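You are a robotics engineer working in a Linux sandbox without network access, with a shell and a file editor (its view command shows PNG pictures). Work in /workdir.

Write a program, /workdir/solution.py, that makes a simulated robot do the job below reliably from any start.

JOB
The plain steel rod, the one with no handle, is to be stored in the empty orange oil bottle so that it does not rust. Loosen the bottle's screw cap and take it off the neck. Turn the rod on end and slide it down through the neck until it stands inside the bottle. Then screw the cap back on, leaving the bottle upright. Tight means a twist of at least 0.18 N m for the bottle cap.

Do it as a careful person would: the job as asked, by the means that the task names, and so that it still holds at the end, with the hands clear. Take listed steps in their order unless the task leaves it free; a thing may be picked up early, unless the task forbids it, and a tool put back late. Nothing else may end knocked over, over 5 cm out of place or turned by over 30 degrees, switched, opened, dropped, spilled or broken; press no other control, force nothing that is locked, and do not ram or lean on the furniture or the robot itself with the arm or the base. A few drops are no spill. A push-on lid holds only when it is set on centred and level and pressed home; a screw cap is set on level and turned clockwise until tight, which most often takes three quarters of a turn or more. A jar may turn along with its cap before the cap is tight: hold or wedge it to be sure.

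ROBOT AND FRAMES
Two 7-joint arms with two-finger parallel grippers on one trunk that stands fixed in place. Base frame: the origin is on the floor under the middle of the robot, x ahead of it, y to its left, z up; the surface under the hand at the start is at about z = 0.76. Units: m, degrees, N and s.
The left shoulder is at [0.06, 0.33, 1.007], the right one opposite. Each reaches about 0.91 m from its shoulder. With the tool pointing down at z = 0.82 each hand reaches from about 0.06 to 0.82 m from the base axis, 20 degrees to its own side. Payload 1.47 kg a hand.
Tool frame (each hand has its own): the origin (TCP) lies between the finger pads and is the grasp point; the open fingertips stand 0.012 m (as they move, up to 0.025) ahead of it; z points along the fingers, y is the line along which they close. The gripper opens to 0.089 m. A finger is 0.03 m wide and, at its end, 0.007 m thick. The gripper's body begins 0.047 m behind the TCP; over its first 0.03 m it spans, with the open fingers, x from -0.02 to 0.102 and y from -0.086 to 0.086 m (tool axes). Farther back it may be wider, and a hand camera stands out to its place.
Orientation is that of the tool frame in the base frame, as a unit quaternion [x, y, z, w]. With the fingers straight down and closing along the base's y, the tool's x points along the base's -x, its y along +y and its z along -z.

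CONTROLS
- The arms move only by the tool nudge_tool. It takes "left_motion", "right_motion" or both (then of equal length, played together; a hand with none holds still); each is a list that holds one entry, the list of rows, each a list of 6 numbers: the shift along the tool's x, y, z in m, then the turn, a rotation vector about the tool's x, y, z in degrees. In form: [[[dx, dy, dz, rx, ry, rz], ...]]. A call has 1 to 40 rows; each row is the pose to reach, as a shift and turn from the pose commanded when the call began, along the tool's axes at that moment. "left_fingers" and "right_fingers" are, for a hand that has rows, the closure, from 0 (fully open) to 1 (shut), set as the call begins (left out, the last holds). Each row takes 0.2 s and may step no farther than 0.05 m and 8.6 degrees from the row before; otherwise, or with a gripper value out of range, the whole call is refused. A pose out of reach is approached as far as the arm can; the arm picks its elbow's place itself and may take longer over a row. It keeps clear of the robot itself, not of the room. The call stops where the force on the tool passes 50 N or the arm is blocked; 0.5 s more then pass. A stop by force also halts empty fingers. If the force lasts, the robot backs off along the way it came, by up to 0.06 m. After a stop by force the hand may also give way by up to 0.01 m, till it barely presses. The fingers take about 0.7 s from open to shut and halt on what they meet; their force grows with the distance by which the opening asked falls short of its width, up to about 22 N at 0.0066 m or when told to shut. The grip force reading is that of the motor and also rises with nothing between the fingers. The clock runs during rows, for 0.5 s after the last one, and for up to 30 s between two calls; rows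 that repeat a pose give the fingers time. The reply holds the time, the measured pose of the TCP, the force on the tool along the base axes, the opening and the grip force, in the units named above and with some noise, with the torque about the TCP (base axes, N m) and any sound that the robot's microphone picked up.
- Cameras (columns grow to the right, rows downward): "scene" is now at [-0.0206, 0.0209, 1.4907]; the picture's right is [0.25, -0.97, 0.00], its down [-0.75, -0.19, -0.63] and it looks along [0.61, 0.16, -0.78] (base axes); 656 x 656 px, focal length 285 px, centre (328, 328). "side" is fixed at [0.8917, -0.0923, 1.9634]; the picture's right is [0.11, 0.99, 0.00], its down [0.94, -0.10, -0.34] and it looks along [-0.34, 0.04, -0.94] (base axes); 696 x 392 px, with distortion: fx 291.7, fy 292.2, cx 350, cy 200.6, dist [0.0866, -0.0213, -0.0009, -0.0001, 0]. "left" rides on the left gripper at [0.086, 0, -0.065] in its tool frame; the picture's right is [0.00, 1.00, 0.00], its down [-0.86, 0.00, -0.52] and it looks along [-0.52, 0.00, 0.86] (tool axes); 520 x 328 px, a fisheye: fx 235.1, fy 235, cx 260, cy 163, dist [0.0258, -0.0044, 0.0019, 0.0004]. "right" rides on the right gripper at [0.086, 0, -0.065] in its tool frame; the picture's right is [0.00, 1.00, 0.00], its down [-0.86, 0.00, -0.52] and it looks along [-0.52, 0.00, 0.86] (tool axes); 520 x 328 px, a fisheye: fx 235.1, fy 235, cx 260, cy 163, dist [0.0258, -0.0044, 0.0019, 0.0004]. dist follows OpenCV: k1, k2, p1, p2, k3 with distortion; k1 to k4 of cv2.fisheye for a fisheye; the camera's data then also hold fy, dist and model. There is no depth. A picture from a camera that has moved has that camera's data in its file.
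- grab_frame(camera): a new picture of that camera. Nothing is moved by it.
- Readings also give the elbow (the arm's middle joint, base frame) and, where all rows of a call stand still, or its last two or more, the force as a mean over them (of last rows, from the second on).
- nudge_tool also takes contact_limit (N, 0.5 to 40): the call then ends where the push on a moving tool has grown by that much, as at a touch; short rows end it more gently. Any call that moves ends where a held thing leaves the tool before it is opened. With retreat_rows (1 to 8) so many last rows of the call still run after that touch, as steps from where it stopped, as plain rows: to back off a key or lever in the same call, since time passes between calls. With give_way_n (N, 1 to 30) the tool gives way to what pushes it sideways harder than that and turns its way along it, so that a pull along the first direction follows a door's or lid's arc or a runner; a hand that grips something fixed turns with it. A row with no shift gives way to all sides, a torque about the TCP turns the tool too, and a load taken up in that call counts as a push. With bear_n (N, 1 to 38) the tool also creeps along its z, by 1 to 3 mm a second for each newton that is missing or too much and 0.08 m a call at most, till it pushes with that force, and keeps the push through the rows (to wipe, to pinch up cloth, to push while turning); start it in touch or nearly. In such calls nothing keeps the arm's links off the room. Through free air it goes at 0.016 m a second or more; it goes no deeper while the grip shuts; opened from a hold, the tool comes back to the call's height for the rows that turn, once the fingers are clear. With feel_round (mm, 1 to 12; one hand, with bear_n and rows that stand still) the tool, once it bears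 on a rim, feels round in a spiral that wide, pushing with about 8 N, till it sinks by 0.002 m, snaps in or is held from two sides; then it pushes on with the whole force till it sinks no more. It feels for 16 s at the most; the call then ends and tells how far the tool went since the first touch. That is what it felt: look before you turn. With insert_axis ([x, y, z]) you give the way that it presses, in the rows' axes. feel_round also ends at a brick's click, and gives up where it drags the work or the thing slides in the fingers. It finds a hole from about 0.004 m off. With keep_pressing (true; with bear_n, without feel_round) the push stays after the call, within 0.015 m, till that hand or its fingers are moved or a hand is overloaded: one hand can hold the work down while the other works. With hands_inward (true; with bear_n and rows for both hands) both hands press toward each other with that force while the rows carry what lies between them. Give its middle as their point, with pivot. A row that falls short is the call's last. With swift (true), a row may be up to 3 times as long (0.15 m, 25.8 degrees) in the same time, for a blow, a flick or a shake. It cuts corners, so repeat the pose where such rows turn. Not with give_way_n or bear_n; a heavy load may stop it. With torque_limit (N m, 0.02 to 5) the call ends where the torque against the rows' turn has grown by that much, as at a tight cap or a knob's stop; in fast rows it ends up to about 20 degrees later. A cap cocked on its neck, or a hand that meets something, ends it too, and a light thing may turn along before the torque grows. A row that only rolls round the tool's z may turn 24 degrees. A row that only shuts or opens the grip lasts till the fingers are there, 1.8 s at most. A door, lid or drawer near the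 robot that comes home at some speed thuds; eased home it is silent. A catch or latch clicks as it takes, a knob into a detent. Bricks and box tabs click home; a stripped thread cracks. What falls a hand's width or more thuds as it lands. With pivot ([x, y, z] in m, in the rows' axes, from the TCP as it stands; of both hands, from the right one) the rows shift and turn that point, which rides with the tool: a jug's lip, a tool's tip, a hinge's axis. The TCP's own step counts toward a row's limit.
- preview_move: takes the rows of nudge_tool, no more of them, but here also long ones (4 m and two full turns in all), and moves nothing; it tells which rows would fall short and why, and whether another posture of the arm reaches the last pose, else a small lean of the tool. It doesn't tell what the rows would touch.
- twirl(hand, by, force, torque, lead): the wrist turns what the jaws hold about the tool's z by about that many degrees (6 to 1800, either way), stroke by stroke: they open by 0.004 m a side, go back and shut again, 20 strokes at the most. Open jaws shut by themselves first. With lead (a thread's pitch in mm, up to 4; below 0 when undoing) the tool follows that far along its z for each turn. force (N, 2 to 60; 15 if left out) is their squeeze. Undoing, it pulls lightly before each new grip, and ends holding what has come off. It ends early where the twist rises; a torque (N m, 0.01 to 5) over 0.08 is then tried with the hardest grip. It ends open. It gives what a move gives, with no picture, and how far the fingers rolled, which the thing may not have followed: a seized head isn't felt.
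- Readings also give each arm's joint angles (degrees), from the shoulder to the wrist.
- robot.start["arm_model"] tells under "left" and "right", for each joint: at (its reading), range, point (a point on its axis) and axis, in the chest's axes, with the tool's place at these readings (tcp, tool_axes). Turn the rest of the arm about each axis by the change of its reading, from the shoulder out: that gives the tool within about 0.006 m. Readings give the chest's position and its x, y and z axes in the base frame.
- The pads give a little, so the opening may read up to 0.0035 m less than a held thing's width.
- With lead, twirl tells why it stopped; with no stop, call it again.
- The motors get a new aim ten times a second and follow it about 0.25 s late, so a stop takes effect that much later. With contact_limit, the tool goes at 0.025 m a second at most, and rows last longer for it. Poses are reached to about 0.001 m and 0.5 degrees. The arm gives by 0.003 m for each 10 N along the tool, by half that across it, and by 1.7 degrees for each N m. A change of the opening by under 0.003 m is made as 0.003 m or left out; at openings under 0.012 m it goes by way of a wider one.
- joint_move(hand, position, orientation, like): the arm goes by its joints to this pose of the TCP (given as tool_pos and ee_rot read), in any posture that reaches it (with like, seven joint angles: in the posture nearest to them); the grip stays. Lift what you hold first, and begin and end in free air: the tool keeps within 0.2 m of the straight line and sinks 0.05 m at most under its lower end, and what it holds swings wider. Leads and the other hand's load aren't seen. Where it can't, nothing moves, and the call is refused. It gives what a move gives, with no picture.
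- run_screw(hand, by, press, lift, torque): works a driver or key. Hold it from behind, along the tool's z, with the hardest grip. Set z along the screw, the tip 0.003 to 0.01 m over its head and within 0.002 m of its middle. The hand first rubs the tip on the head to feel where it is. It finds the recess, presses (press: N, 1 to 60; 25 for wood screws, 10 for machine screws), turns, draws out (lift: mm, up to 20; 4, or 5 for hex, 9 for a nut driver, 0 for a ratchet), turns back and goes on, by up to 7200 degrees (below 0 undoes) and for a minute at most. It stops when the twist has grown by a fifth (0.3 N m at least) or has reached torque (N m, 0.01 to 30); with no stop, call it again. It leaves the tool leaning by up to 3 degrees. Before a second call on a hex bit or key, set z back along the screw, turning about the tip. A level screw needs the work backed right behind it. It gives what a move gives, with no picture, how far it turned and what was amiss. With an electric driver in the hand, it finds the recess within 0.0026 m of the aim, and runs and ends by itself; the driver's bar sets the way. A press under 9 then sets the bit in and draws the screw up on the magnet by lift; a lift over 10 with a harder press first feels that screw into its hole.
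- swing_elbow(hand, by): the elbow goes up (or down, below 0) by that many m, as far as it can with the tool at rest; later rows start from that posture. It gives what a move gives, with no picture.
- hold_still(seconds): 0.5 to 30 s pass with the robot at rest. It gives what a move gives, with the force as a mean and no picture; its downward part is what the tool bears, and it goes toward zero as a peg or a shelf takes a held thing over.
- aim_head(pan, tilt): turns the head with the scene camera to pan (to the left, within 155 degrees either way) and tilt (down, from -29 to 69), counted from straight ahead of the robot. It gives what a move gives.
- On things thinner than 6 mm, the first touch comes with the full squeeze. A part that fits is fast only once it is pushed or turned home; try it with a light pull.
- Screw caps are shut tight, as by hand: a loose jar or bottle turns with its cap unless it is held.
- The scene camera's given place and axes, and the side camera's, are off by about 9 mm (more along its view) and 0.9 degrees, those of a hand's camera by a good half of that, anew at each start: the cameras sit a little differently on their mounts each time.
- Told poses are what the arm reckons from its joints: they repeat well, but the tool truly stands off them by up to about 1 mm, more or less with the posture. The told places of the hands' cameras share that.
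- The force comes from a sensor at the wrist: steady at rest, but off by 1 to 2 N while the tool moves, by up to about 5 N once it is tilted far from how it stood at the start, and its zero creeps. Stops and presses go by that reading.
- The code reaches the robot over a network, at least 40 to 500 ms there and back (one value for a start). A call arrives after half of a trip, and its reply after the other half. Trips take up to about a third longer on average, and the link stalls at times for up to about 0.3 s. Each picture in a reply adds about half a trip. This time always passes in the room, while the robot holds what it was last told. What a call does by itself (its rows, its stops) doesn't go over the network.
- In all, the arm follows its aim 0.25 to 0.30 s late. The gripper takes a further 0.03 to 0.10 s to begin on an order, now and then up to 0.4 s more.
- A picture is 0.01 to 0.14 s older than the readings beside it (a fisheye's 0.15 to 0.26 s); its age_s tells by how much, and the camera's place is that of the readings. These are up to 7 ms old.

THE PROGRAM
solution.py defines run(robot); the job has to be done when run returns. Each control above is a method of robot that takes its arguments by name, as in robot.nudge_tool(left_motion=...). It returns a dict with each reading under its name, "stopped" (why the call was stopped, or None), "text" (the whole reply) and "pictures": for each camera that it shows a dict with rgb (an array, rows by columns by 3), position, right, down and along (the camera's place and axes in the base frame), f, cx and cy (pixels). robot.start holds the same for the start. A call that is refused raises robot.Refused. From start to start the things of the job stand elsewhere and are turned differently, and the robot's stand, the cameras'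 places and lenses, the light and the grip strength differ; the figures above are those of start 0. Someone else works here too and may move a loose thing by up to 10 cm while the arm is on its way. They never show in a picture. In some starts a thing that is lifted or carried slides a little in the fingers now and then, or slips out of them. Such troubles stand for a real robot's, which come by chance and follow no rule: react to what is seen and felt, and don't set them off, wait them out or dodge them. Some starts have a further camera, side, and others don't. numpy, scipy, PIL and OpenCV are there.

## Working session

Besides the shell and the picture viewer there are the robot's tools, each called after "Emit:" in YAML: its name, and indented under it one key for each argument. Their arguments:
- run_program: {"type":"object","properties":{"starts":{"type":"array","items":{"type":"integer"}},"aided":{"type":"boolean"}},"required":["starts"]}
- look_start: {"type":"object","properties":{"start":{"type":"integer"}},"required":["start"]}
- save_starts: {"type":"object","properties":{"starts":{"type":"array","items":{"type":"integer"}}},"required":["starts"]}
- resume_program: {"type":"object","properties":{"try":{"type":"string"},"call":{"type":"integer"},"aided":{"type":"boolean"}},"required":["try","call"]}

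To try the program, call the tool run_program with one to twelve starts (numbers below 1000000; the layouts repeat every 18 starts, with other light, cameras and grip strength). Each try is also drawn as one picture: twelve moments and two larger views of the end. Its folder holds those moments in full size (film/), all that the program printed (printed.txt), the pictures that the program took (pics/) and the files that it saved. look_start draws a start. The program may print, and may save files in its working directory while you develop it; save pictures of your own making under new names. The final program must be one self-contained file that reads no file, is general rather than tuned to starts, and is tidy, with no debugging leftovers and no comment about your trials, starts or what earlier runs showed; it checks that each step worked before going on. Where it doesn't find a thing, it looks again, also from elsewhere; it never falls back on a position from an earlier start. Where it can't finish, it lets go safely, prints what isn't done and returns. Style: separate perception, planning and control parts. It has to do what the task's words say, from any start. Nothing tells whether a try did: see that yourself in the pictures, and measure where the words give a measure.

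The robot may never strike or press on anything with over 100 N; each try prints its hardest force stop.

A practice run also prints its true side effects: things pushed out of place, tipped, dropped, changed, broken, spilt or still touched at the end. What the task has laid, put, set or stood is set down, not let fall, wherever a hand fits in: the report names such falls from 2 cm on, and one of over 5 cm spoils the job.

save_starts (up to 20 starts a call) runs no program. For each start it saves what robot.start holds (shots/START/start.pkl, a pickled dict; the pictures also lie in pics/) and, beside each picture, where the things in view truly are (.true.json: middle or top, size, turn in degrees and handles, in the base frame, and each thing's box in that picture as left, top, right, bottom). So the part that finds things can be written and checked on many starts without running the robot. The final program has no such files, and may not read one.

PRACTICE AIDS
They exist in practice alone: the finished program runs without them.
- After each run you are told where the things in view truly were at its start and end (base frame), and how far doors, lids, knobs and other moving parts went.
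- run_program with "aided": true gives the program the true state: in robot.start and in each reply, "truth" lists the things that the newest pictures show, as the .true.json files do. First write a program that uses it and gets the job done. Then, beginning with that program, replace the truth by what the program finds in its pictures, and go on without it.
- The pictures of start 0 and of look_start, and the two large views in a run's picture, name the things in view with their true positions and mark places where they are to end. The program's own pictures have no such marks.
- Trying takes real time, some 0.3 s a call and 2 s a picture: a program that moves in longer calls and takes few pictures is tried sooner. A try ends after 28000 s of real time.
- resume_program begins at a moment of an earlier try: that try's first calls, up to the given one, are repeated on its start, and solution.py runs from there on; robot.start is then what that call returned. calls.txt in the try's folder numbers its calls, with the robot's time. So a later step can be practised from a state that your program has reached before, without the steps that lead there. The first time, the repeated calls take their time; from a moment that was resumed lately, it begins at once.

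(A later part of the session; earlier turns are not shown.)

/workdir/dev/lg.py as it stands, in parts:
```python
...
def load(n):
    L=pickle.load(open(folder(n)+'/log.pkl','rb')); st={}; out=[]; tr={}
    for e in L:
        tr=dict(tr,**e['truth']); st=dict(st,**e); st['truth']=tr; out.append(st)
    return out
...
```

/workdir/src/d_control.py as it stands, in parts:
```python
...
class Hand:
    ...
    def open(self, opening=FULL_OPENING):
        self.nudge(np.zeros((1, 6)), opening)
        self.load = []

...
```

Emit:
run_program:
  starts: [1008,1010,1011,1012,1013,1014,1015,1016,1017,1018]

```text
start 1008: the program ran to its end; ended at 1025 s after 546 calls; force stops 0; side effects: bottle orange/cap tipped; bottle orange/cap on the floor; picture: runs/030_start1008/film.png
truly, at the start (base frame, m): oil bottle middle [0.308, 0.209, 0.865], turned -113.0 degrees; steel rod middle [0.388, -0.064, 0.765], turned -17.0 degrees; bottle orange top [0.308, 0.209, 0.764], turned -113.0 degrees; tool stand middle [0.956, -0.249, 0.786], turned 90.0 degrees; bottle cap middle [0.308, 0.209, 0.964], turned -113.0 degrees; black meter lead middle [0.649, -0.316, 0.773]; red meter lead middle [0.67, -0.385, 0.773]; green battery middle [0.58, -0.099, 0.775], turned 95.0 degrees; insulating tape middle [0.555, 0.37, 0.769], turned 90.0 degrees
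truly, at the end (base frame, m): oil bottle middle [0.311, 0.212, 0.865], turned -81.0 degrees; steel rod middle [0.313, 0.21, 0.85], turned 161.0 degrees; tool stand middle [0.956, -0.249, 0.786], turned 90.0 degrees; insulating tape middle [0.555, 0.37, 0.769], turned 90.0 degrees; spirit pad tin middle [0.562, 0.285, 0.769], turned 90.0 degrees; black meter lead middle [0.649, -0.316, 0.773]; red meter lead middle [0.67, -0.385, 0.773]; fan rotor middle [0.696, 0.456, 0.777], turned 155.0 degrees
truly, parts that move: iron mains switch turns from -12 (shut) to 12 (open) degrees: -12 at the start, -12 to -12 on the way, -12 at the end; carton flap turns from 0 (shut) to 150 (open) degrees: -0 at the start, -0 to -0 on the way, -0 at the end
While trying to put the rod in: what the right hand held has slipped out.
While trying to put the rod in: what the right hand held has slipped out.
While trying to screw the cap back on: what the left hand held has slipped out.
While trying to screw the cap back on: what the left hand held has slipped out.
While trying to screw the cap back on: what the left hand held has slipped out.
While trying to screw the cap back on: what the left hand held has slipped out.
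While trying to screw the cap back on: what the left hand held has slipped out.
While trying to screw the cap back on: the cap is not seen on the bench.
While trying to screw the cap back on: the cap is not seen on the bench.
Not done: screw the cap back on; put the bottle back as it stood; clear the hands

start 1010: the program ran to its end; ended at 492 s after 226 calls; force stops 0; side effects: none; picture: runs/030_start1010/film.png
truly, at the start (base frame, m): oil bottle middle [0.389, 0.083, 0.865], turned 49.0 degrees; steel rod middle [0.288, -0.057, 0.765], turned 177.0 degrees; tool stand middle [0.907, -0.299, 0.786], turned 90.0 degrees; bottle cap middle [0.389, 0.083, 0.964], turned 49.0 degrees; spirit pad tin middle [0.512, 0.235, 0.769], turned 90.0 degrees; green battery middle [0.53, -0.148, 0.775], turned 95.0 degrees; insulating tape middle [0.505, 0.32, 0.769], turned 90.0 degrees
truly, at the end (base frame, m): oil bottle middle [0.391, 0.083, 0.865], turned 48.0 degrees; steel rod middle [0.39, 0.084, 0.85], turned -1.0 degrees; tool stand middle [0.907, -0.299, 0.786], turned 90.0 degrees; insulating tape middle [0.505, 0.32, 0.769], turned 90.0 degrees; bottle cap middle [0.391, 0.083, 0.964], turned 77.0 degrees; black meter lead middle [0.599, -0.366, 0.773]; spirit pad tin middle [0.512, 0.235, 0.769], turned 90.0 degrees; red meter lead middle [0.62, -0.435, 0.773]; fan rotor middle [0.646, 0.406, 0.777], turned 155.0 degrees; black meter plug middle [0.704, -0.404, 0.807], turned -72.0 degrees; red meter plug middle [0.712, -0.429, 0.807], turned -72.0 degrees; green battery middle [0.53, -0.148, 0.775], turned 95.0 degrees; tape roll middle [0.61, 0.185, 0.783], turned 90.0 degrees
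truly, parts that move: iron mains switch turns from -12 (shut) to 12 (open) degrees: -12 at the start, -12 to -12 on the way, -12 at the end; meter power key slides from 0 (shut) to 2 (open) mm: -0 at the start, -0 to -0 on the way, -0 at the end
The rod is in the bottle, and the cap is tight.

start 1011: the program ran to its end; ended at 513 s after 225 calls; force stops 0; side effects: none; picture: runs/030_start1011/film.png
truly, at the start (base frame, m): oil bottle middle [0.441, 0.128, 0.865], turned 34.0 degrees; steel rod middle [0.318, -0.095, 0.765], turned 90.0 degrees; tool stand middle [0.956, -0.199, 0.786], turned 90.0 degrees; bottle cap middle [0.441, 0.128, 0.964], turned 34.0 degrees; green battery middle [0.58, -0.049, 0.775], turned 95.0 degrees
truly, at the end (base frame, m): oil bottle middle [0.443, 0.128, 0.865], turned 33.0 degrees; steel rod middle [0.432, 0.125, 0.85], turned 20.0 degrees; tool stand middle [0.956, -0.199, 0.786], turned 90.0 degrees; bottle cap middle [0.443, 0.128, 0.964], turned 83.0 degrees; insulating tape middle [0.555, 0.42, 0.769], turned 90.0 degrees; spirit pad tin middle [0.562, 0.335, 0.769], turned 90.0 degrees; tape roll middle [0.66, 0.285, 0.783], turned 90.0 degrees; red meter lead middle [0.67, -0.335, 0.773]; black meter lead middle [0.649, -0.266, 0.773]
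truly, parts that move: carton flap turns from 0 (shut) to 150 (open) degrees: -0 at the start, -0 to -0 on the way, -0 at the end
The rod is in the bottle, and the cap is tight.

start 1012: the program ran to its end; ended at 468 s after 200 calls; force stops 0; side effects: none; picture: runs/030_start1012/film.png
truly, at the start (base frame, m): oil bottle middle [0.349, -0.047, 0.865], turned -39.0 degrees; steel rod middle [0.415, -0.272, 0.765], turned 1.0 degrees; tool stand middle [0.956, -0.199, 0.786], turned 90.0 degrees; bottle cap middle [0.349, -0.047, 0.964], turned -39.0 degrees
truly, at the end (base frame, m): oil bottle middle [0.348, -0.048, 0.865], turned -39.0 degrees; steel rod middle [0.336, -0.043, 0.85], turned -25.0 degrees; tool stand middle [0.956, -0.199, 0.786], turned 90.0 degrees; insulating tape middle [0.555, 0.42, 0.769], turned 90.0 degrees; spirit pad tin middle [0.562, 0.335, 0.769], turned 90.0 degrees; bottle cap middle [0.348, -0.048, 0.964], turned -100.0 degrees; tape roll middle [0.66, 0.285, 0.783], turned 90.0 degrees; red meter lead middle [0.67, -0.335, 0.773]; black meter lead middle [0.649, -0.266, 0.773]
truly, parts that move: carton flap turns from 0 (shut) to 150 (open) degrees: -0 at the start, -0 to -0 on the way, -0 at the end
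The rod is in the bottle, and the cap is tight.

start 1013: the program ran to its end; ended at 493 s after 199 calls; force stops 0; side effects: none; picture: runs/030_start1013/film.png
truly, at the start (base frame, m): oil bottle middle [0.441, 0.265, 0.865], turned -96.0 degrees; steel rod middle [0.344, -0.287, 0.765], turned -149.0 degrees; tool stand middle [0.956, -0.249, 0.786], turned 90.0 degrees; bottle cap middle [0.441, 0.265, 0.964], turned -96.0 degrees; spirit pad tin middle [0.562, 0.285, 0.769], turned 90.0 degrees; insulating tape middle [0.555, 0.37, 0.769], turned 90.0 degrees
truly, at the end (base frame, m): oil bottle middle [0.442, 0.266, 0.865], turned -97.0 degrees; steel rod middle [0.441, 0.279, 0.85], turned -81.0 degrees; tool stand middle [0.956, -0.249, 0.786], turned 90.0 degrees; bottle cap middle [0.442, 0.266, 0.964], turned 17.0 degrees; insulating tape middle [0.555, 0.37, 0.769], turned 90.0 degrees; black meter lead middle [0.649, -0.316, 0.773]; spirit pad tin middle [0.562, 0.285, 0.769], turned 90.0 degrees; red meter lead middle [0.67, -0.385, 0.773]; fan rotor middle [0.696, 0.456, 0.777], turned 155.0 degrees
truly, parts that move: iron mains switch turns from -12 (shut) to 12 (open) degrees: -12 at the start, -12 to -12 on the way, -12 at the end; carton flap turns from 0 (shut) to 150 (open) degrees: -0 at the start, -0 to -0 on the way, -0 at the end
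The rod is in the bottle, and the cap is tight.

start 1014: the program ran to its end; ended at 555 s after 229 calls; force stops 0; side effects: none; picture: runs/030_start1014/film.png
truly, at the start (base frame, m): oil bottle middle [0.473, -0.034, 0.865], turned -1.0 degrees; steel rod middle [0.389, -0.257, 0.765], turned 107.0 degrees; tool stand middle [1.006, -0.199, 0.786], turned 90.0 degrees; bottle cap middle [0.473, -0.034, 0.964], turned -1.0 degrees
truly, at the end (base frame, m): oil bottle middle [0.475, -0.033, 0.865], turned -1.0 degrees; steel rod middle [0.473, -0.038, 0.851], turned 88.0 degrees; tool stand middle [1.006, -0.199, 0.786], turned 90.0 degrees; insulating tape middle [0.605, 0.42, 0.769], turned 90.0 degrees; spirit pad tin middle [0.612, 0.335, 0.769], turned 90.0 degrees; bottle cap middle [0.475, -0.033, 0.964], turned 95.0 degrees
truly, parts that move: carton flap turns from 0 (shut) to 150 (open) degrees: -0 at the start, -0 to -0 on the way, -0 at the end
The rod is in the bottle, and the cap is tight.

start 1015: the program ran to its end; ended at 555 s after 271 calls; force stops 0; side effects: none; picture: runs/030_start1015/film.png
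truly, at the start (base frame, m): oil bottle middle [0.388, -0.147, 0.865], turned 101.0 degrees; steel rod middle [0.278, -0.079, 0.765], turned -88.0 degrees; tool stand middle [0.957, -0.299, 0.786], turned 90.0 degrees; bottle cap middle [0.388, -0.147, 0.964], turned 101.0 degrees; black meter lead middle [0.649, -0.366, 0.773]; red meter lead middle [0.67, -0.435, 0.773]
truly, at the end (base frame, m): oil bottle middle [0.39, -0.148, 0.865], turned 100.0 degrees; steel rod middle [0.389, -0.159, 0.85], turned 87.0 degrees; tool stand middle [0.957, -0.299, 0.786], turned 90.0 degrees; bottle cap middle [0.39, -0.148, 0.964], turned 163.0 degrees; insulating tape middle [0.555, 0.32, 0.769], turned 90.0 degrees; spirit pad tin middle [0.562, 0.235, 0.769], turned 90.0 degrees; black meter lead middle [0.649, -0.366, 0.773]; red meter lead middle [0.67, -0.435, 0.773]; fan rotor middle [0.696, 0.406, 0.777], turned 155.0 degrees
truly, parts that move: iron mains switch turns from -12 (shut) to 12 (open) degrees: -12 at the start, -12 to -12 on the way, -12 at the end; meter power key slides from 0 (shut) to 2 (open) mm: -0 at the start, -0 to -0 on the way, -0 at the end
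While trying to put the rod in: the rod lay where it could not be taken.
The rod is in the bottle, and the cap is tight.

start 1016: the program ran to its end; ended at 706 s after 304 calls; force stops 0; side effects: none; picture: runs/030_start1016/film.png
truly, at the start (base frame, m): oil bottle middle [0.285, -0.048, 0.865], turned -157.0 degrees; steel rod middle [0.4, -0.379, 0.765], turned -118.0 degrees; bottle orange top [0.285, -0.048, 0.764], turned -157.0 degrees; tool stand middle [0.907, -0.299, 0.786], turned 90.0 degrees; bottle cap middle [0.285, -0.048, 0.964], turned -157.0 degrees; glass fuse middle [0.55, 0.039, 0.763], turned 175.0 degrees; green battery middle [0.53, -0.148, 0.775], turned 95.0 degrees; yellow screwdriver middle [0.6, -0.073, 0.767], turned 102.0 degrees
truly, at the end (base frame, m): oil bottle middle [0.284, -0.045, 0.865], turned -158.0 degrees; steel rod middle [0.294, -0.042, 0.85], turned -171.0 degrees; tool stand middle [0.907, -0.299, 0.786], turned 90.0 degrees; insulating tape middle [0.505, 0.32, 0.769], turned 90.0 degrees; black meter lead middle [0.599, -0.366, 0.773]; spirit pad tin middle [0.512, 0.235, 0.769], turned 90.0 degrees; red meter lead middle [0.62, -0.435, 0.773]; bottle cap middle [0.284, -0.045, 0.964], turned -42.0 degrees; fan rotor middle [0.646, 0.406, 0.777], turned 155.0 degrees; black meter plug middle [0.704, -0.404, 0.807], turned -72.0 degrees; red meter plug middle [0.712, -0.429, 0.807], turned -72.0 degrees; green battery middle [0.53, -0.148, 0.775], turned 95.0 degrees; iron mains switch middle [0.655, 0.602, 0.794], turned to -12.0 degrees (shut -12.0, open 12.0); tape roll middle [0.61, 0.185, 0.783], turned 90.0 degrees
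truly, parts that move: iron mains switch turns from -12 (shut) to 12 (open) degrees: -12 at the start, -12 to -12 on the way, -12 at the end; meter power key slides from 0 (shut) to 2 (open) mm: -0 at the start, -0 to -0 on the way, -0 at the end
While trying to put the rod in: what the right hand held has slipped out.
While trying to put the rod in: what the right hand held has slipped out.
The rod is in the bottle, and the cap is tight.

start 1017: the program ran to its end; ended at 734 s after 306 calls; force stops 0; side effects: none; picture: runs/030_start1017/film.png
truly, at the start (base frame, m): oil bottle middle [0.319, 0.222, 0.865], turned -73.0 degrees; steel rod middle [0.412, -0.057, 0.765], turned 68.0 degrees; bottle orange top [0.319, 0.222, 0.764], turned -73.0 degrees; tool stand middle [1.029, -0.232, 0.786], turned 56.0 degrees; bottle cap middle [0.319, 0.222, 0.964], turned -73.0 degrees; black meter lead middle [0.649, -0.316, 0.773]; red meter lead middle [0.67, -0.385, 0.773]; green battery middle [0.58, -0.099, 0.775], turned 95.0 degrees
truly, at the end (base frame, m): oil bottle middle [0.321, 0.222, 0.865], turned -73.0 degrees; steel rod middle [0.322, 0.21, 0.85], turned 96.0 degrees; tool stand middle [1.029, -0.232, 0.786], turned 56.0 degrees; bottle cap middle [0.321, 0.222, 0.964], turned 162.0 degrees; insulating tape middle [0.555, 0.37, 0.769], turned 90.0 degrees; spirit pad tin middle [0.562, 0.285, 0.769], turned 90.0 degrees; black meter lead middle [0.649, -0.316, 0.773]; red meter lead middle [0.67, -0.385, 0.773]; fan rotor middle [0.696, 0.456, 0.777], turned 155.0 degrees
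truly, parts that move: iron mains switch turns from -12 (shut) to 12 (open) degrees: -12 at the start, -12 to -12 on the way, -12 at the end; carton flap turns from 0 (shut) to 150 (open) degrees: -0 at the start, -0 to -0 on the way, -0 at the end
While trying to put the rod in: what the right hand held has slipped out.
While trying to screw the cap back on: what the left hand held has slipped out.
The rod is in the bottle, and the cap is tight.

start 1018: the program ran to its end; ended at 1099 s after 457 calls; force stops 0; side effects: none; picture: runs/030_start1018/film.png
truly, at the start (base frame, m): oil bottle middle [0.332, 0.145, 0.865], turned 11.0 degrees; steel rod middle [0.482, -0.055, 0.765], turned -8.0 degrees; tool stand middle [0.957, -0.299, 0.786], turned 90.0 degrees; bottle cap middle [0.332, 0.145, 0.964], turned 11.0 degrees; spirit pad tin middle [0.562, 0.235, 0.769], turned 90.0 degrees; insulating tape middle [0.555, 0.32, 0.769], turned 90.0 degrees; tape roll middle [0.66, 0.185, 0.783], turned 90.0 degrees
truly, at the end (base frame, m): oil bottle middle [0.333, 0.146, 0.865], turned 11.0 degrees; steel rod middle [0.322, 0.142, 0.85], turned 30.0 degrees; tool stand middle [0.957, -0.299, 0.786], turned 90.0 degrees; bottle cap middle [0.333, 0.146, 0.964], turned 39.0 degrees; insulating tape middle [0.555, 0.32, 0.769], turned 90.0 degrees; spirit pad tin middle [0.562, 0.235, 0.769], turned 90.0 degrees; black meter lead middle [0.649, -0.366, 0.773]; red meter lead middle [0.67, -0.435, 0.773]; fan rotor middle [0.696, 0.406, 0.777], turned 155.0 degrees
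truly, parts that move: iron mains switch turns from -12 (shut) to 12 (open) degrees: -12 at the start, -12 to -12 on the way, -12 at the end; meter power key slides from 0 (shut) to 2 (open) mm: -0 at the start, -0 to -0 on the way, -0 at the end
While trying to screw the cap back on: what the left hand held has slipped out.
While trying to screw the cap back on: what the left hand held has slipped out.
While trying to screw the cap back on: what the left hand held has slipped out.
The rod is in the bottle, and the cap is tight.
```

```bash
cd /workdir && cp solution.py final_v1.py
ls runs/030_start1008 runs/030_start1008/film; grep -n "left the tool" runs/030_start1008/calls.txt | cut -c1-250; sed -n 1,5p runs/030_start1008/calls.txt | cut -c1-300
```

```text
runs/030_start1008:
calls.txt
film
film.png
pics
printed.txt
solution.py

runs/030_start1008/film:
00_0s.png
01_35s.png
02_81s.png
03_122s.png
04_193s.png
05_273s.png
06_405s.png
07_504s.png
08_630s.png
09_737s.png
10_916s.png
11_1025s.png
1 7.1 s nudge_tool
2 14.1 s nudge_tool
3 16.1 s joint_move
4 17.8 s nudge_tool
5 22.9 s joint_move
```

View /workdir/runs/030_start1008/film.png

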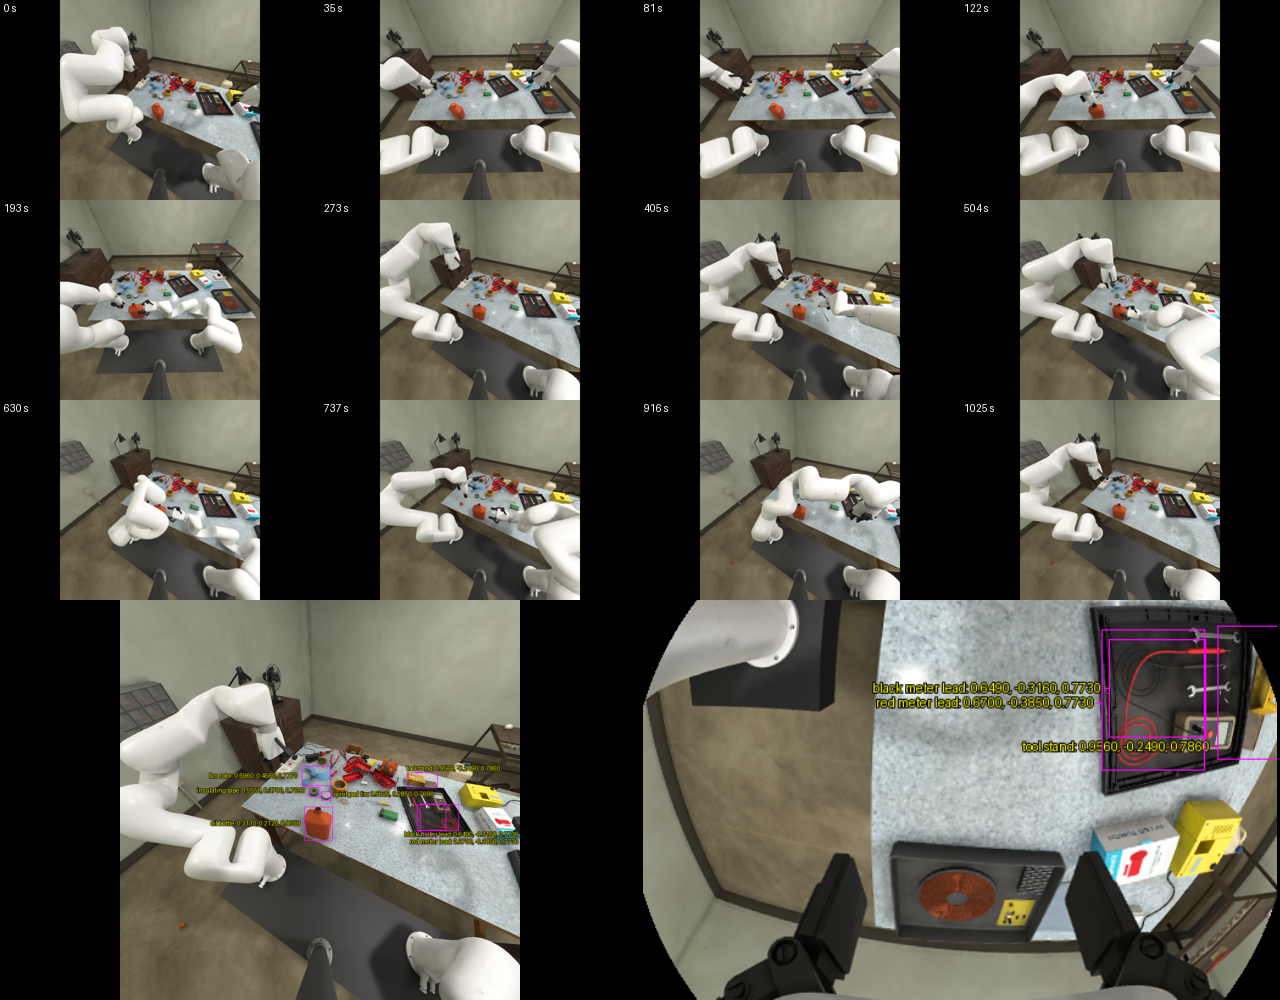

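View /workdir/runs/030_start1018/film.png

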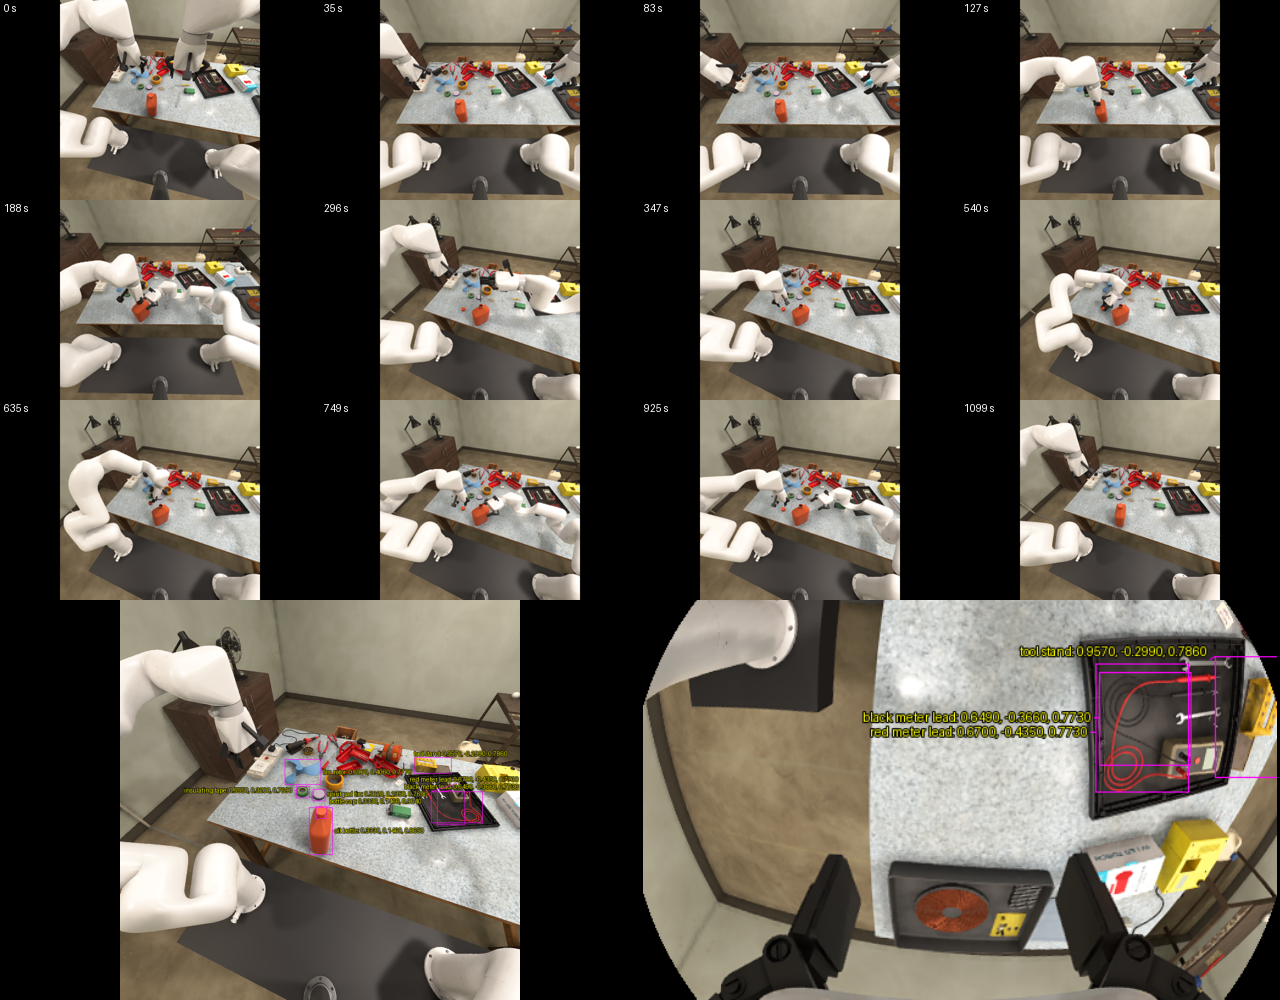

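```bash
cd /workdir && cat > dev/t_fall.py <<'E'
import sys,re,glob,pickle
import numpy as np
np.set_printoptions(precision=3,suppress=True,linewidth=200)
for f in sorted(glob.glob('/workdir/runs/0*/log.pkl')):
    d=f.split('/')[-2]
    if int(d[:3])<int(sys.argv[1]): continue
    try: L=pickle.load(open(f,'rb'))
    except Exception: continue
    for i,e in enumerate(L):
        if 'left the tool' in str(e.get('stopped')) and ('cap' in e['tag']):
            b=[x['truth']['oil bottle'] for x in L[:i+1] if x.get('truth',{}).get('oil bottle')][-1]
            rest=[x['truth']['bottle cap'] for x in L[i+1:i+22] if x.get('truth',{}).get('bottle cap')]
            p=np.array(e['left_tool_pos'])
            r=np.array(rest[-1]['centre']) if rest else np.zeros(3)
            print(d,e['tag'],'hand',p,'bottle',np.array(b['centre'][:2]),'d_b %.2f'%np.linalg.norm(p[:2]-b['centre'][:2]),'rest',r,rest and rest[-1].get('tilt'),'went %.2f'%np.linalg.norm(r[:2]-p[:2]))
E
python3 dev/t_fall.py 6; cat src/c_reach.py
```

```text
009_start0 capoff hand [0.348 0.316 1.025] bottle [0.309 0.21 ] d_b 0.11 rest [0. 0. 0.] [] went 0.47
011_start2 captable hand [0.37  0.283 0.834] bottle [0.397 0.07 ] d_b 0.21 rest [0. 0. 0.] [] went 0.47
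015_start0 seat_cap hand [0.38  0.389 0.897] bottle [0.309 0.21 ] d_b 0.19 rest [0.461 0.378 0.77 ] 0 went 0.08
015_start4 seat_cap hand [0.456 0.036 1.   ] bottle [ 0.349 -0.047] d_b 0.14 rest [ 0.556 -0.138  0.77 ] 180 went 0.20
015_start4 set_cap_down hand [0.473 0.045 0.869] bottle [ 0.349 -0.047] d_b 0.15 rest [0.477 0.028 0.778] 90 went 0.02
015_start4 set_cap_down hand [0.473 0.072 0.825] bottle [ 0.349 -0.047] d_b 0.17 rest [0.565 0.074 0.77 ] 180 went 0.09
019_start8 seat_cap hand [0.365 0.092 0.925] bottle [ 0.286 -0.046] d_b 0.16 rest [0.4   0.053 0.778] 90 went 0.05
019_start9 seat_cap hand [0.412 0.366 1.097] bottle [0.319 0.223] d_b 0.17 rest [0.389 0.439 0.77 ] 0 went 0.08
022_start114 set_cap_down hand [0.427 0.147 0.852] bottle [ 0.473 -0.034] d_b 0.19 rest [0.447 0.173 0.778] 90 went 0.03
023_start17 set_cap_down hand [0.403 0.35  1.062] bottle [0.331 0.198] d_b 0.17 rest [0.452 0.519 0.77 ] 180 went 0.18
023_start17 set_cap_down hand [0.431 0.472 0.831] bottle [0.332 0.198] d_b 0.29 rest [0.415 0.464 0.77 ] 180 went 0.02
023_start17 seat_cap hand [0.385 0.382 0.983] bottle [0.333 0.199] d_b 0.19 rest [0.285 0.501 0.77 ] 180 went 0.16
023_start17 set_cap_down hand [0.389 0.388 0.86 ] bottle [0.333 0.199] d_b 0.20 rest [0.35  0.391 0.77 ] 0 went 0.04
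029_start216 set_cap_down hand [0.385 0.357 1.075] bottle [0.308 0.208] d_b 0.17 rest [0.393 0.276 0.77 ] 180 went 0.08

# ----------------------------------------------------------------------------------------------------------------
# Planning: grips and places
# ----------------------------------------------------------------------------------------------------------------

HEADINGS = np.arange(0.0, 360.0, 30.0)
HOLD_HEADINGS = np.arange(70.0, 141.0, 10.0)
INSERT_HEADINGS = np.arange(75.0, 121.0, 15.0)
CAP_LOAD = [[0.0, 0.0, CAP_AHEAD, 0.02]]
ROD_LOAD = [[-x, 0.0, ROD_AHEAD, 0.006] for x in np.linspace(0.03, ROD_HANG, 8)]


def backed(hand_pose, distance):
    """The pose drawn back along its fingers."""
    return shifted(hand_pose, -tool_axes(hand_pose)[:, 2] * distance)


def turned(hand_pose, by):
    return hand_pose + [0.0, 0.0, 0.0, by, 0.0]


def top_grip(bottle, heading):
    """The grip from above on the bottle's cap, or on its bare neck."""
    return pose(bottle.foot + UP * (CAP_TOP + CAP_GRIP), heading)


def side_grip(bottle):
    """The level grip across the bottle's body, from its end on the robot's right."""
    heading = 100 + wrap(bottle.heading - 100, 180)
    return pose(bottle.foot + UP * HOLD_HEIGHT - unit(heading) * HOLD_SHORT, heading, 0)


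def turn_for_hold(scene, bottle):
    """The least turn of the bottle after which the arm can hold it well, or None."""
    best, best_margin = None, 0.0
    for turn in sorted([0.0, *wrap(HOLD_HEADINGS - bottle.heading, 180)], key=abs):
        choice = Bottle(bottle.foot, bottle.heading + turn)
        grip = side_grip(choice)
        if HOLD_HEADINGS[0] - 4 < grip[3] < HOLD_HEADINGS[-1] + 4:
            route = plan_route(replace(scene, bottle=choice, other_arm=[]), [[backed(grip, 0.1), grip]], "bottle")
            if route and route.margin > best_margin + 0.05:
                best, best_margin = turn, route.margin
            if best_margin > (0.7 if best else 0.4):
                break
    return best


def shift_aside(bottle, bench, points, loose):
    """A short shift of the bottle, over the bare bench and past the loose points, that leaves room round the points."""
    shifts = level_grid(np.zeros(3), (0.12, 0.12), 0.01).reshape(-1, 3)
    ways = shifts[:, None] * np.linspace(0, 1, 7)[:, None]
    gap, past = (bottle.distance(spots - ways[:, :, None]).min(2, initial=most)
                 for spots, most in ((points, 0.11), (loose, 0.03)))
    room = bench.room(bottle.foot + ways).clip(0, 0.08)
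    free = ((gap >= gap[:, :1] - 0.002) & (past >= past[:, :1] - 0.002) & (room >= room[:, :1] - 0.005)).all(1)
    cost = 0.3 * np.linalg.norm(shifts, axis=1) + 0.15 * np.linalg.norm(bottle.foot + shifts - WORK_AREA, axis=1)
    return shifts[np.where(free, gap[:, -1] - cost, -np.inf).argmax()]


def parking_spot(bottle, bench, rod):
    """A bare spot for the cap, to the left of the bottle and well inside the bench's edge."""
    spots = level_grid(on_table([WORK_AREA[0], bottle.foot[1] + 0.2]), (0.1, 0.12), 0.01).reshape(-1, 3)
    gap = np.minimum(bottle.distance(spots), np.linalg.norm(spots[:, None] - rod.points, axis=-1).min(1))
    detour = np.linalg.norm(spots - bottle.foot, axis=1) + 2 * np.maximum(spots[:, 0] - WORK_AREA[0], 0)
    score = bench.room(spots).clip(0, 0.12) + 2 * gap.clip(0, 0.125) - 0.2 * detour
    return spots[score.argmax()]


def cap_grip(middle, heading, pitch=90.0):
    """The grip across the cap with this middle that keeps the fingertips off the table."""
    slant = np.radians(pitch)
    room = middle[2] - TABLE - 0.002 - FINGER_HALF_WIDTH * abs(np.cos(slant))
    return backed(pose(middle, heading, pitch), max(CAP_AHEAD, FINGERTIP - room / np.sin(slant)))


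def cap_carries(cap, bottle):
    """Paths that take the upright cap, lift it straight up and carry it across to over the bottle."""
    paths = []
    for heading in HEADINGS:
        grip, over = cap_grip(cap.middle, heading), backed(top_grip(bottle, heading), CAP_HOVER)
        paths.append([backed(grip, 0.05), grip, backed(grip, over[2] - grip[2]), over])
    return paths


def seat_search(seated):
    """Poses at which to try the cap on the neck: as aimed, and then ever farther off."""
    return [seated] + [shifted(seated, -0.0014 * ring * unit(seated[3] + turn))
                       for ring in (1, 2, 3) for turn in sorted(np.arange(-180, 180, 60 / ring), key=abs)]


def cap_moves(cap, away):
    """Ways to get the loose cap nearer to upright, best first: paths to it, pitch and headings to set it down.

    A quarter turn of the hand's pitch takes a cap from upside down onto its side, and from its side upright. Left on
    its side, it must not point at the bottle (away is the heading from that), for the hand leans that way to take it.
    """
    def grips(headings, pitch):
        return [[backed(cap_grip(cap.middle, heading, pitch), back) for back in (0.05, 0.0)] for heading in headings]

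    if cap.top[2] > 0.5:
        return [(grips(HEADINGS, 90), 90, HEADINGS)]
    if cap.top[2] < -0.5:
        return [(grips(HEADINGS, 112), 30, away + np.arange(-105, 106, 15)), (grips(HEADINGS, 90), 90, HEADINGS)]
    heading = heading_of(cap.top)
    return [(grips([heading], 112), 35, HEADINGS), (grips([heading, heading + 180], 90), 90, (away - 90, away + 90))]


def is_handy(cap, bottle):
    """Whether the cap stands upright, clear of the bottle and of the hand that is to hold the bottle."""
    return cap.top[2] > 0.5 and bottle.distance(cap.middle) > 0.07 and cap.middle[1] > bottle.foot[1] + 0.04


def rod_grip(rod, end):
    """The grip from above on one end of the lying rod, with the rod behind the tool's x."""
    heading = heading_of(rod.ends[end] - rod.ends[1 - end])
    return pose(on_table(rod.ends[end]) + unit(heading) * (FINGER_HALF_WIDTH - ROD_BITE) + UP * FINGERTIP, heading)


def insertions(arm, bottle):
    """Paths that lower the hanging rod from over the bottle's mouth until the fingers are at its rim."""
    rim = bottle.foot + UP * RIM_HEIGHT
    return [[pose(rim + UP * height - unit(heading) * ROD_AHEAD, heading, 0)
             for height in (ROD_HANG + 0.04, FINGER_HALF_WIDTH)] for heading in -arm.side * INSERT_HEADINGS]


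def best_rod_end(scene, rod, blocked):
    """The end by which the arm can best take the rod and then put it in, or None.

    The thick end holds better. A spot where the fingers were blocked before is the last choice.
    """
    scores = {}
    for end in (0, 1):
        grip = rod_grip(rod, end)
        there = plan_route(scene, [[backed(grip, 0.12), grip, backed(grip, 0.06)]], "table")
        loaded = there and replace(scene, joints=there.joints, at=backed(grip, 0.06), opening=0.01, load=ROD_LOAD)
        onward = loaded and plan_route(loaded, insertions(scene.arm, scene.bottle), "bottle", low_ways)
        if onward:
            room = scene.bench.room(grip[:3])[0]
            scores[end] = min(there.margin, onward.margin, 0.7) + 25 * min(room, 0.04) - 0.15 * end
            scores[end] -= sum(np.linalg.norm(spot - grip[:3]) < 0.02 for spot in blocked)
    return max(scores, key=scores.get, default=None)
```

```bash
cd /workdir && cat src/c_plan.py
```

```text
# ----------------------------------------------------------------------------------------------------------------
# Planning: free ways for an arm
# ----------------------------------------------------------------------------------------------------------------

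RANDOM = np.random.default_rng(0)
CARRY_HEIGHT = 0.06         # of a load that is carried low, over the table


class Arm:
    """One arm's kinematics, for many postures at once. Like the robot, it follows a path with least joint motion."""

    def __init__(self, start, hand):
        model = start["arm_model"][hand]
        origin, chest = np.array(start["chest position"]), np.array(start["chest axes"]).T
        self.rest, self.range = np.radians(model["at"]), np.radians(model["range"])
        self.points = np.array(model["point"]) @ chest.T + origin
        self.axes = np.array(model["axis"]) @ chest.T
        self.axes /= np.linalg.norm(self.axes, axis=1, keepdims=True)
        self.tcp = chest @ model["tcp"] + origin
        self.tool = chest @ np.array(model["tool_axes"]).T
        self.shoulder = self.points[1]
        self.side = 1 if hand == "left" else -1

    def forward(self, joints):
        """The TCP, the tool's axes, and each joint's point and axis."""
        turn, shift = np.tile(np.eye(3), (len(joints), 1, 1)), np.zeros((len(joints), 3))
        points, axes = [], []
        for point, axis, angle in zip(self.points, self.axes, (joints - self.rest).T):
            points.append(turn @ point + shift)
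            axes.append(turn @ axis)
            turn = turn @ Rotation.from_rotvec(angle[:, None] * axis).as_matrix()
            shift = points[-1] - turn @ point
        return turn @ self.tcp + shift, turn @ self.tool, np.stack(points, 1), np.stack(axes, 1)

    def follow(self, joints, poses):
        """Step to nearby poses. Gives the joints, and a margin that is below 0 where the arm can't follow."""
        wanted = tool_axes(poses)
        for _ in range(3):
            tcp, tool, points, axes = self.forward(joints)
            turn = 0.5 * np.cross(tool, wanted, axis=1).sum(2)
            error = np.concatenate([poses[:, :3] - tcp, 0.3 * turn], 1)
            jacobian = np.concatenate([np.cross(axes, tcp[:, None] - points), 0.3 * axes], 2)
            gram = jacobian.transpose(0, 2, 1) @ jacobian
            step = (jacobian @ np.linalg.solve(gram + 1e-6 * np.eye(6), error[..., None]))[..., 0]
            joints = joints + np.clip(step, -0.25, 0.25)
        to_stop = np.minimum(joints - self.range[:, 0], self.range[:, 1] - joints).min(1)
        agility = np.sqrt(np.abs(np.linalg.eigvalsh(gram)[:, 0]))
        margin = np.minimum((np.degrees(to_stop) - 3) / 15, (agility - 0.015) / 0.04)
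        return joints, np.where(np.linalg.norm(error, axis=1) < 0.002, margin, -2.0)

    def solve(self, joints, goal):
        """The joints for a pose, found from a rough posture."""
        joints = np.array([joints], float)
        for _ in range(12):
            joints, _ = self.follow(joints, goal[None])
        return joints[0]

    def spheres(self, joints, opening, load):
        """Centres and radii of spheres round the upper arm (4), the forearm and wrist (6), the hand and its load."""
        tcp, tool, points, axes = self.forward(joints)
        shoulder, upper, elbow, wrist = points[:, 1], points[:, 2], points[:, 3], points[:, 5]
        fore = axes[:, 4] * ((elbow - wrist) * axes[:, 4]).sum(1, keepdims=True)
        links = [shoulder + (upper - shoulder) * k for k in (0.3, 0.65, 1.0)] + [elbow]
        links += [wrist + fore * k for k in (0.85, 0.6, 0.4, 0.2, 0.0)]
        side = opening / 2
        hand = np.array([[0, 0, -0.247, 0.052], [0, 0, -0.19, 0.045], [0, 0, -0.135, 0.052], [0, 0, -0.085, 0.056],
                         [0.082, 0, -0.068, 0.03], [0.05, 0, -0.1, 0.025],
                         [0, side + 0.02, -0.04, 0.024], [0, -side - 0.02, -0.04, 0.024],
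                         [0, side + 0.004, 0.005, 0.018], [0, -side - 0.004, 0.005, 0.018], *load])
        centres = np.concatenate([np.stack(links, 1), tcp[:, None] + hand[:, :3] @ tool.transpose(0, 2, 1)], 1)
        return centres, np.r_[0.08, 0.08, 0.08, 0.095, 0.07, 0.065, 0.06, 0.06, 0.062, hand[:, 3]]


def capsule(a, b, radius):
    return np.r_[a, b, radius]


def gaps(centres, radii, capsules):
    """The gap between each sphere and the nearest capsule."""
    capsules = np.asarray(capsules)
    foot, along = capsules[:, :3], capsules[:, 3:6] - capsules[:, :3]
    offset = centres[..., None, :] - foot
    share = np.clip((offset * along).sum(-1) / ((along ** 2).sum(-1) + 1e-12), 0, 1)
    return (np.linalg.norm(offset - share[..., None] * along, axis=-1) - capsules[:, 6]).min(-1) - radii


def trunk_capsules(arms):
    """The arms' feet, the neck and the head."""
    feet = [capsule(arm.shoulder - UP * 0.27, arm.shoulder, 0.065) for arm in arms]
    return feet + [capsule(on_table(HEAD_PIVOT), HEAD_PIVOT, 0.035), capsule(HEAD_PIVOT, HEAD_PIVOT, 0.115)]


def bottle_capsules(bottle):
    sides = [bottle.foot + unit(bottle.heading) * k for k in (-0.028, 0.028)]
    return ([capsule(side, side + UP * (BODY_HEIGHT - 0.005), 0.043) for side in sides]
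            + [capsule(bottle.foot, bottle.foot + UP * (CAP_TOP - 0.012), 0.022)])


def densify(waypoints, count):
    """count poses along the waypoints, leaving out the first, evenly spread by shift and turn."""
    waypoints = np.asarray(waypoints)
    run = np.r_[0, np.cumsum(leg_lengths(waypoints) + 1e-9)]
    at = np.linspace(0, run[-1], count + 1)[1:]
    return np.column_stack([np.interp(at, run, column) for column in waypoints.T])


def leg_lengths(waypoints):
    """The length of each leg in m, with a degree counted as 5 mm."""
    legs = np.diff(waypoints, axis=0)
    return np.maximum(np.linalg.norm(legs[:, :3], axis=1), 0.005 * np.linalg.norm(legs[:, 3:], axis=1))


@dataclass
class Scene:
    """What one arm's planning knows."""
    arm: Arm
    joints: np.ndarray
    at: np.ndarray          # the hand's pose
    opening: float
    load: list              # spheres (x, y, z, radius) in the tool frame that cover what it holds
    trunk: list             # capsules
    other_arm: list         # capsules
    bottle: Bottle          # None until it is found
    bench: Bench            # None until it is mapped


@dataclass
class Route:
    waypoints: np.ndarray
    path: int               # which of the paths it leads to
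    margin: float           # 1 is roomy, below 0 is not possible
    score: float
    joints: np.ndarray      # at that path's end


def clearance(scene, joints, at_work):
    """The margin of the arm to the robot, the table and the bottle. at_work names what the hand may be close to."""
    centres, radii = scene.arm.spheres(joints, scene.opening, scene.load)
    above = centres[..., 2] - radii - TABLE
    to_robot = gaps(centres[:, 2:], radii[2:], scene.trunk + scene.other_arm).min(1)
    to_self = np.linalg.norm(centres[:, 8:, None] - centres[:, None, :3], axis=-1) - radii[8:, None] - radii[:3]
    margins = [(to_robot - 0.005) / 0.04, to_self.min((1, 2)) / 0.03, (above[:, :10].min(1) - 0.04) / 0.03]
    if at_work != "table":
        margins.append((above[:, 10:].min(1) - (0.02 if scene.bottle else 0.02 + CAP_TOP)) / 0.03)
    if scene.bottle:
        to_bottle = gaps(centres, radii, bottle_capsules(scene.bottle))
        margins.append((to_bottle[:, :11].min(1) - 0.015) / 0.04)
        if at_work != "bottle":
            margins.append((to_bottle[:, 11:].min(1) - 0.003) / 0.025)
    return np.min(margins, 0)


def rehearse(scene, joints, paths, at_work=None, leaving=False):
    """Follow many paths at once. Gives the joints at their ends and each path's least margin.

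    An arm that is leaving a tight spot is allowed its first steps to get out of it.
    """
    count = int(np.ceil(max(leg_lengths(np.asarray(path)).sum() for path in paths) / 0.04)) + 1
    poses = np.stack([densify(path, count) for path in paths], 1)
    joints, agility = scene.arm.follow(np.broadcast_to(joints, (len(paths), 7)), np.array([path[0] for path in paths]))
    allowances = leaving * np.maximum(0.0, 0.3 - np.array([agility, clearance(scene, joints, at_work)]))
    least = np.full(len(paths), 1.5)
    for step, goal in enumerate(poses):
        alive = least > -0.5
        if not alive.any():
            break
        joints[alive], agility = scene.arm.follow(joints[alive], goal[alive])
        margins = [agility, clearance(scene, joints[alive], at_work)] + allowances[:, alive] * max(0.0, 1 - step / 5)
        least[alive] = np.minimum(least[alive], margins.min(0))
    return joints, least


def swerve(start, goal):
    """A random way from start to goal that rises and swings aside, and makes its turns early or late."""
    shares = np.sort(RANDOM.uniform(-0.3, 1.3, (2, 5)).clip(0, 1), axis=0)
    vias = start + (goal - start) * shares
    vias[:, :3] += RANDOM.normal(0, [0.07, 0.07, 0.05], (2, 3)) * RANDOM.uniform() + UP * RANDOM.uniform(0, 0.12)
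    return np.vstack([start, vias, goal])


def any_ways(scene, goal, count):
    """Ways to the goal: straight; up, across and down; and count that swerve."""
    start = scene.at
    raised = [shifted(end, UP * (max(start[2], goal[2]) - end[2])) for end in (start, goal)]
    return [np.array([start, goal]), np.array([start, *raised, goal])] + [swerve(start, goal) for _ in range(count)]


def low_ways(scene, goal, count):
    """Ways that keep the load low, where a fall does no harm, and lift it only just short of the goal."""
    load, ways = np.array(scene.load)[:, :3], []
    for _ in range(count + 12):
        lifted = shifted(goal, -unit(goal[3] + RANDOM.uniform(-50, 50)) * RANDOM.uniform(0.1, 0.16))
        middles = [shifted(end, tool_axes(end) @ load.mean(0)) for end in (scene.at, lifted)]
        low = densify(swerve(*middles), 12)
        offsets = tool_axes(low) @ load.T
        low[:, :2] -= offsets[:, :2].mean(2)
        low[:, 2] = TABLE + CARRY_HEIGHT - offsets[:, 2].min(1)
        ways.append(np.vstack([scene.at, low, lifted, goal]))
    return ways


def burden(scene, way):
    """What a way costs: its length, and more where it carries a thing near the bench's edge or over other things."""
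    length = leg_lengths(way).sum()
    if not scene.load:
        return 0.15 * length
    poses = densify(way, 12)
    carried = poses[:, :3] + tool_axes(poses) @ np.mean(scene.load, 0)[:3]
    return length * (0.3 + (1 - scene.bench.room(carried) / 0.12).clip(0).mean())


def plan_route(scene, paths, at_work=None, ways_to=any_ways):
    """The best free way to the start of one of the paths, from which the arm can go on along it, or None."""
    best, ample = None, 0.6 if scene.load else 1.0
    for count, enough in ((0, 0.9 * ample), (22, 0.45 * ample), (118, 0.0)):
        ways, index = [], []
        for number, (goal, *_) in enumerate(paths):
            nearest = scene.at[3] + wrap(goal[3] - scene.at[3])
            for heading in (nearest - 360, nearest, nearest + 360):
                if abs(heading - scene.at[3]) < 390:
                    ways += ways_to(scene, pose(goal[:3], heading, goal[4]), count)
            index += [number] * (len(ways) - len(index))
        index = np.array(index)
        joints, margin = rehearse(scene, scene.joints, ways, leaving=True)
        free = np.flatnonzero(margin > 0)
        if len(free):
            reached = [[paths[i][0], *paths[i]] for i in index[free]]
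            joints[free], onward = rehearse(scene, joints[free], reached, at_work)
            margin[free] = np.minimum(margin[free], onward)
        score = np.minimum(margin, ample) - [burden(scene, way) for way in ways]
        k = np.where(margin > 0, score, -np.inf).argmax()
        if margin[k] > 0 and (best is None or score[k] > best.score):
            best = Route(ways[k], int(index[k]), margin[k], score[k], joints[k])
        if best and best.margin > enough:
            break
    return best
```

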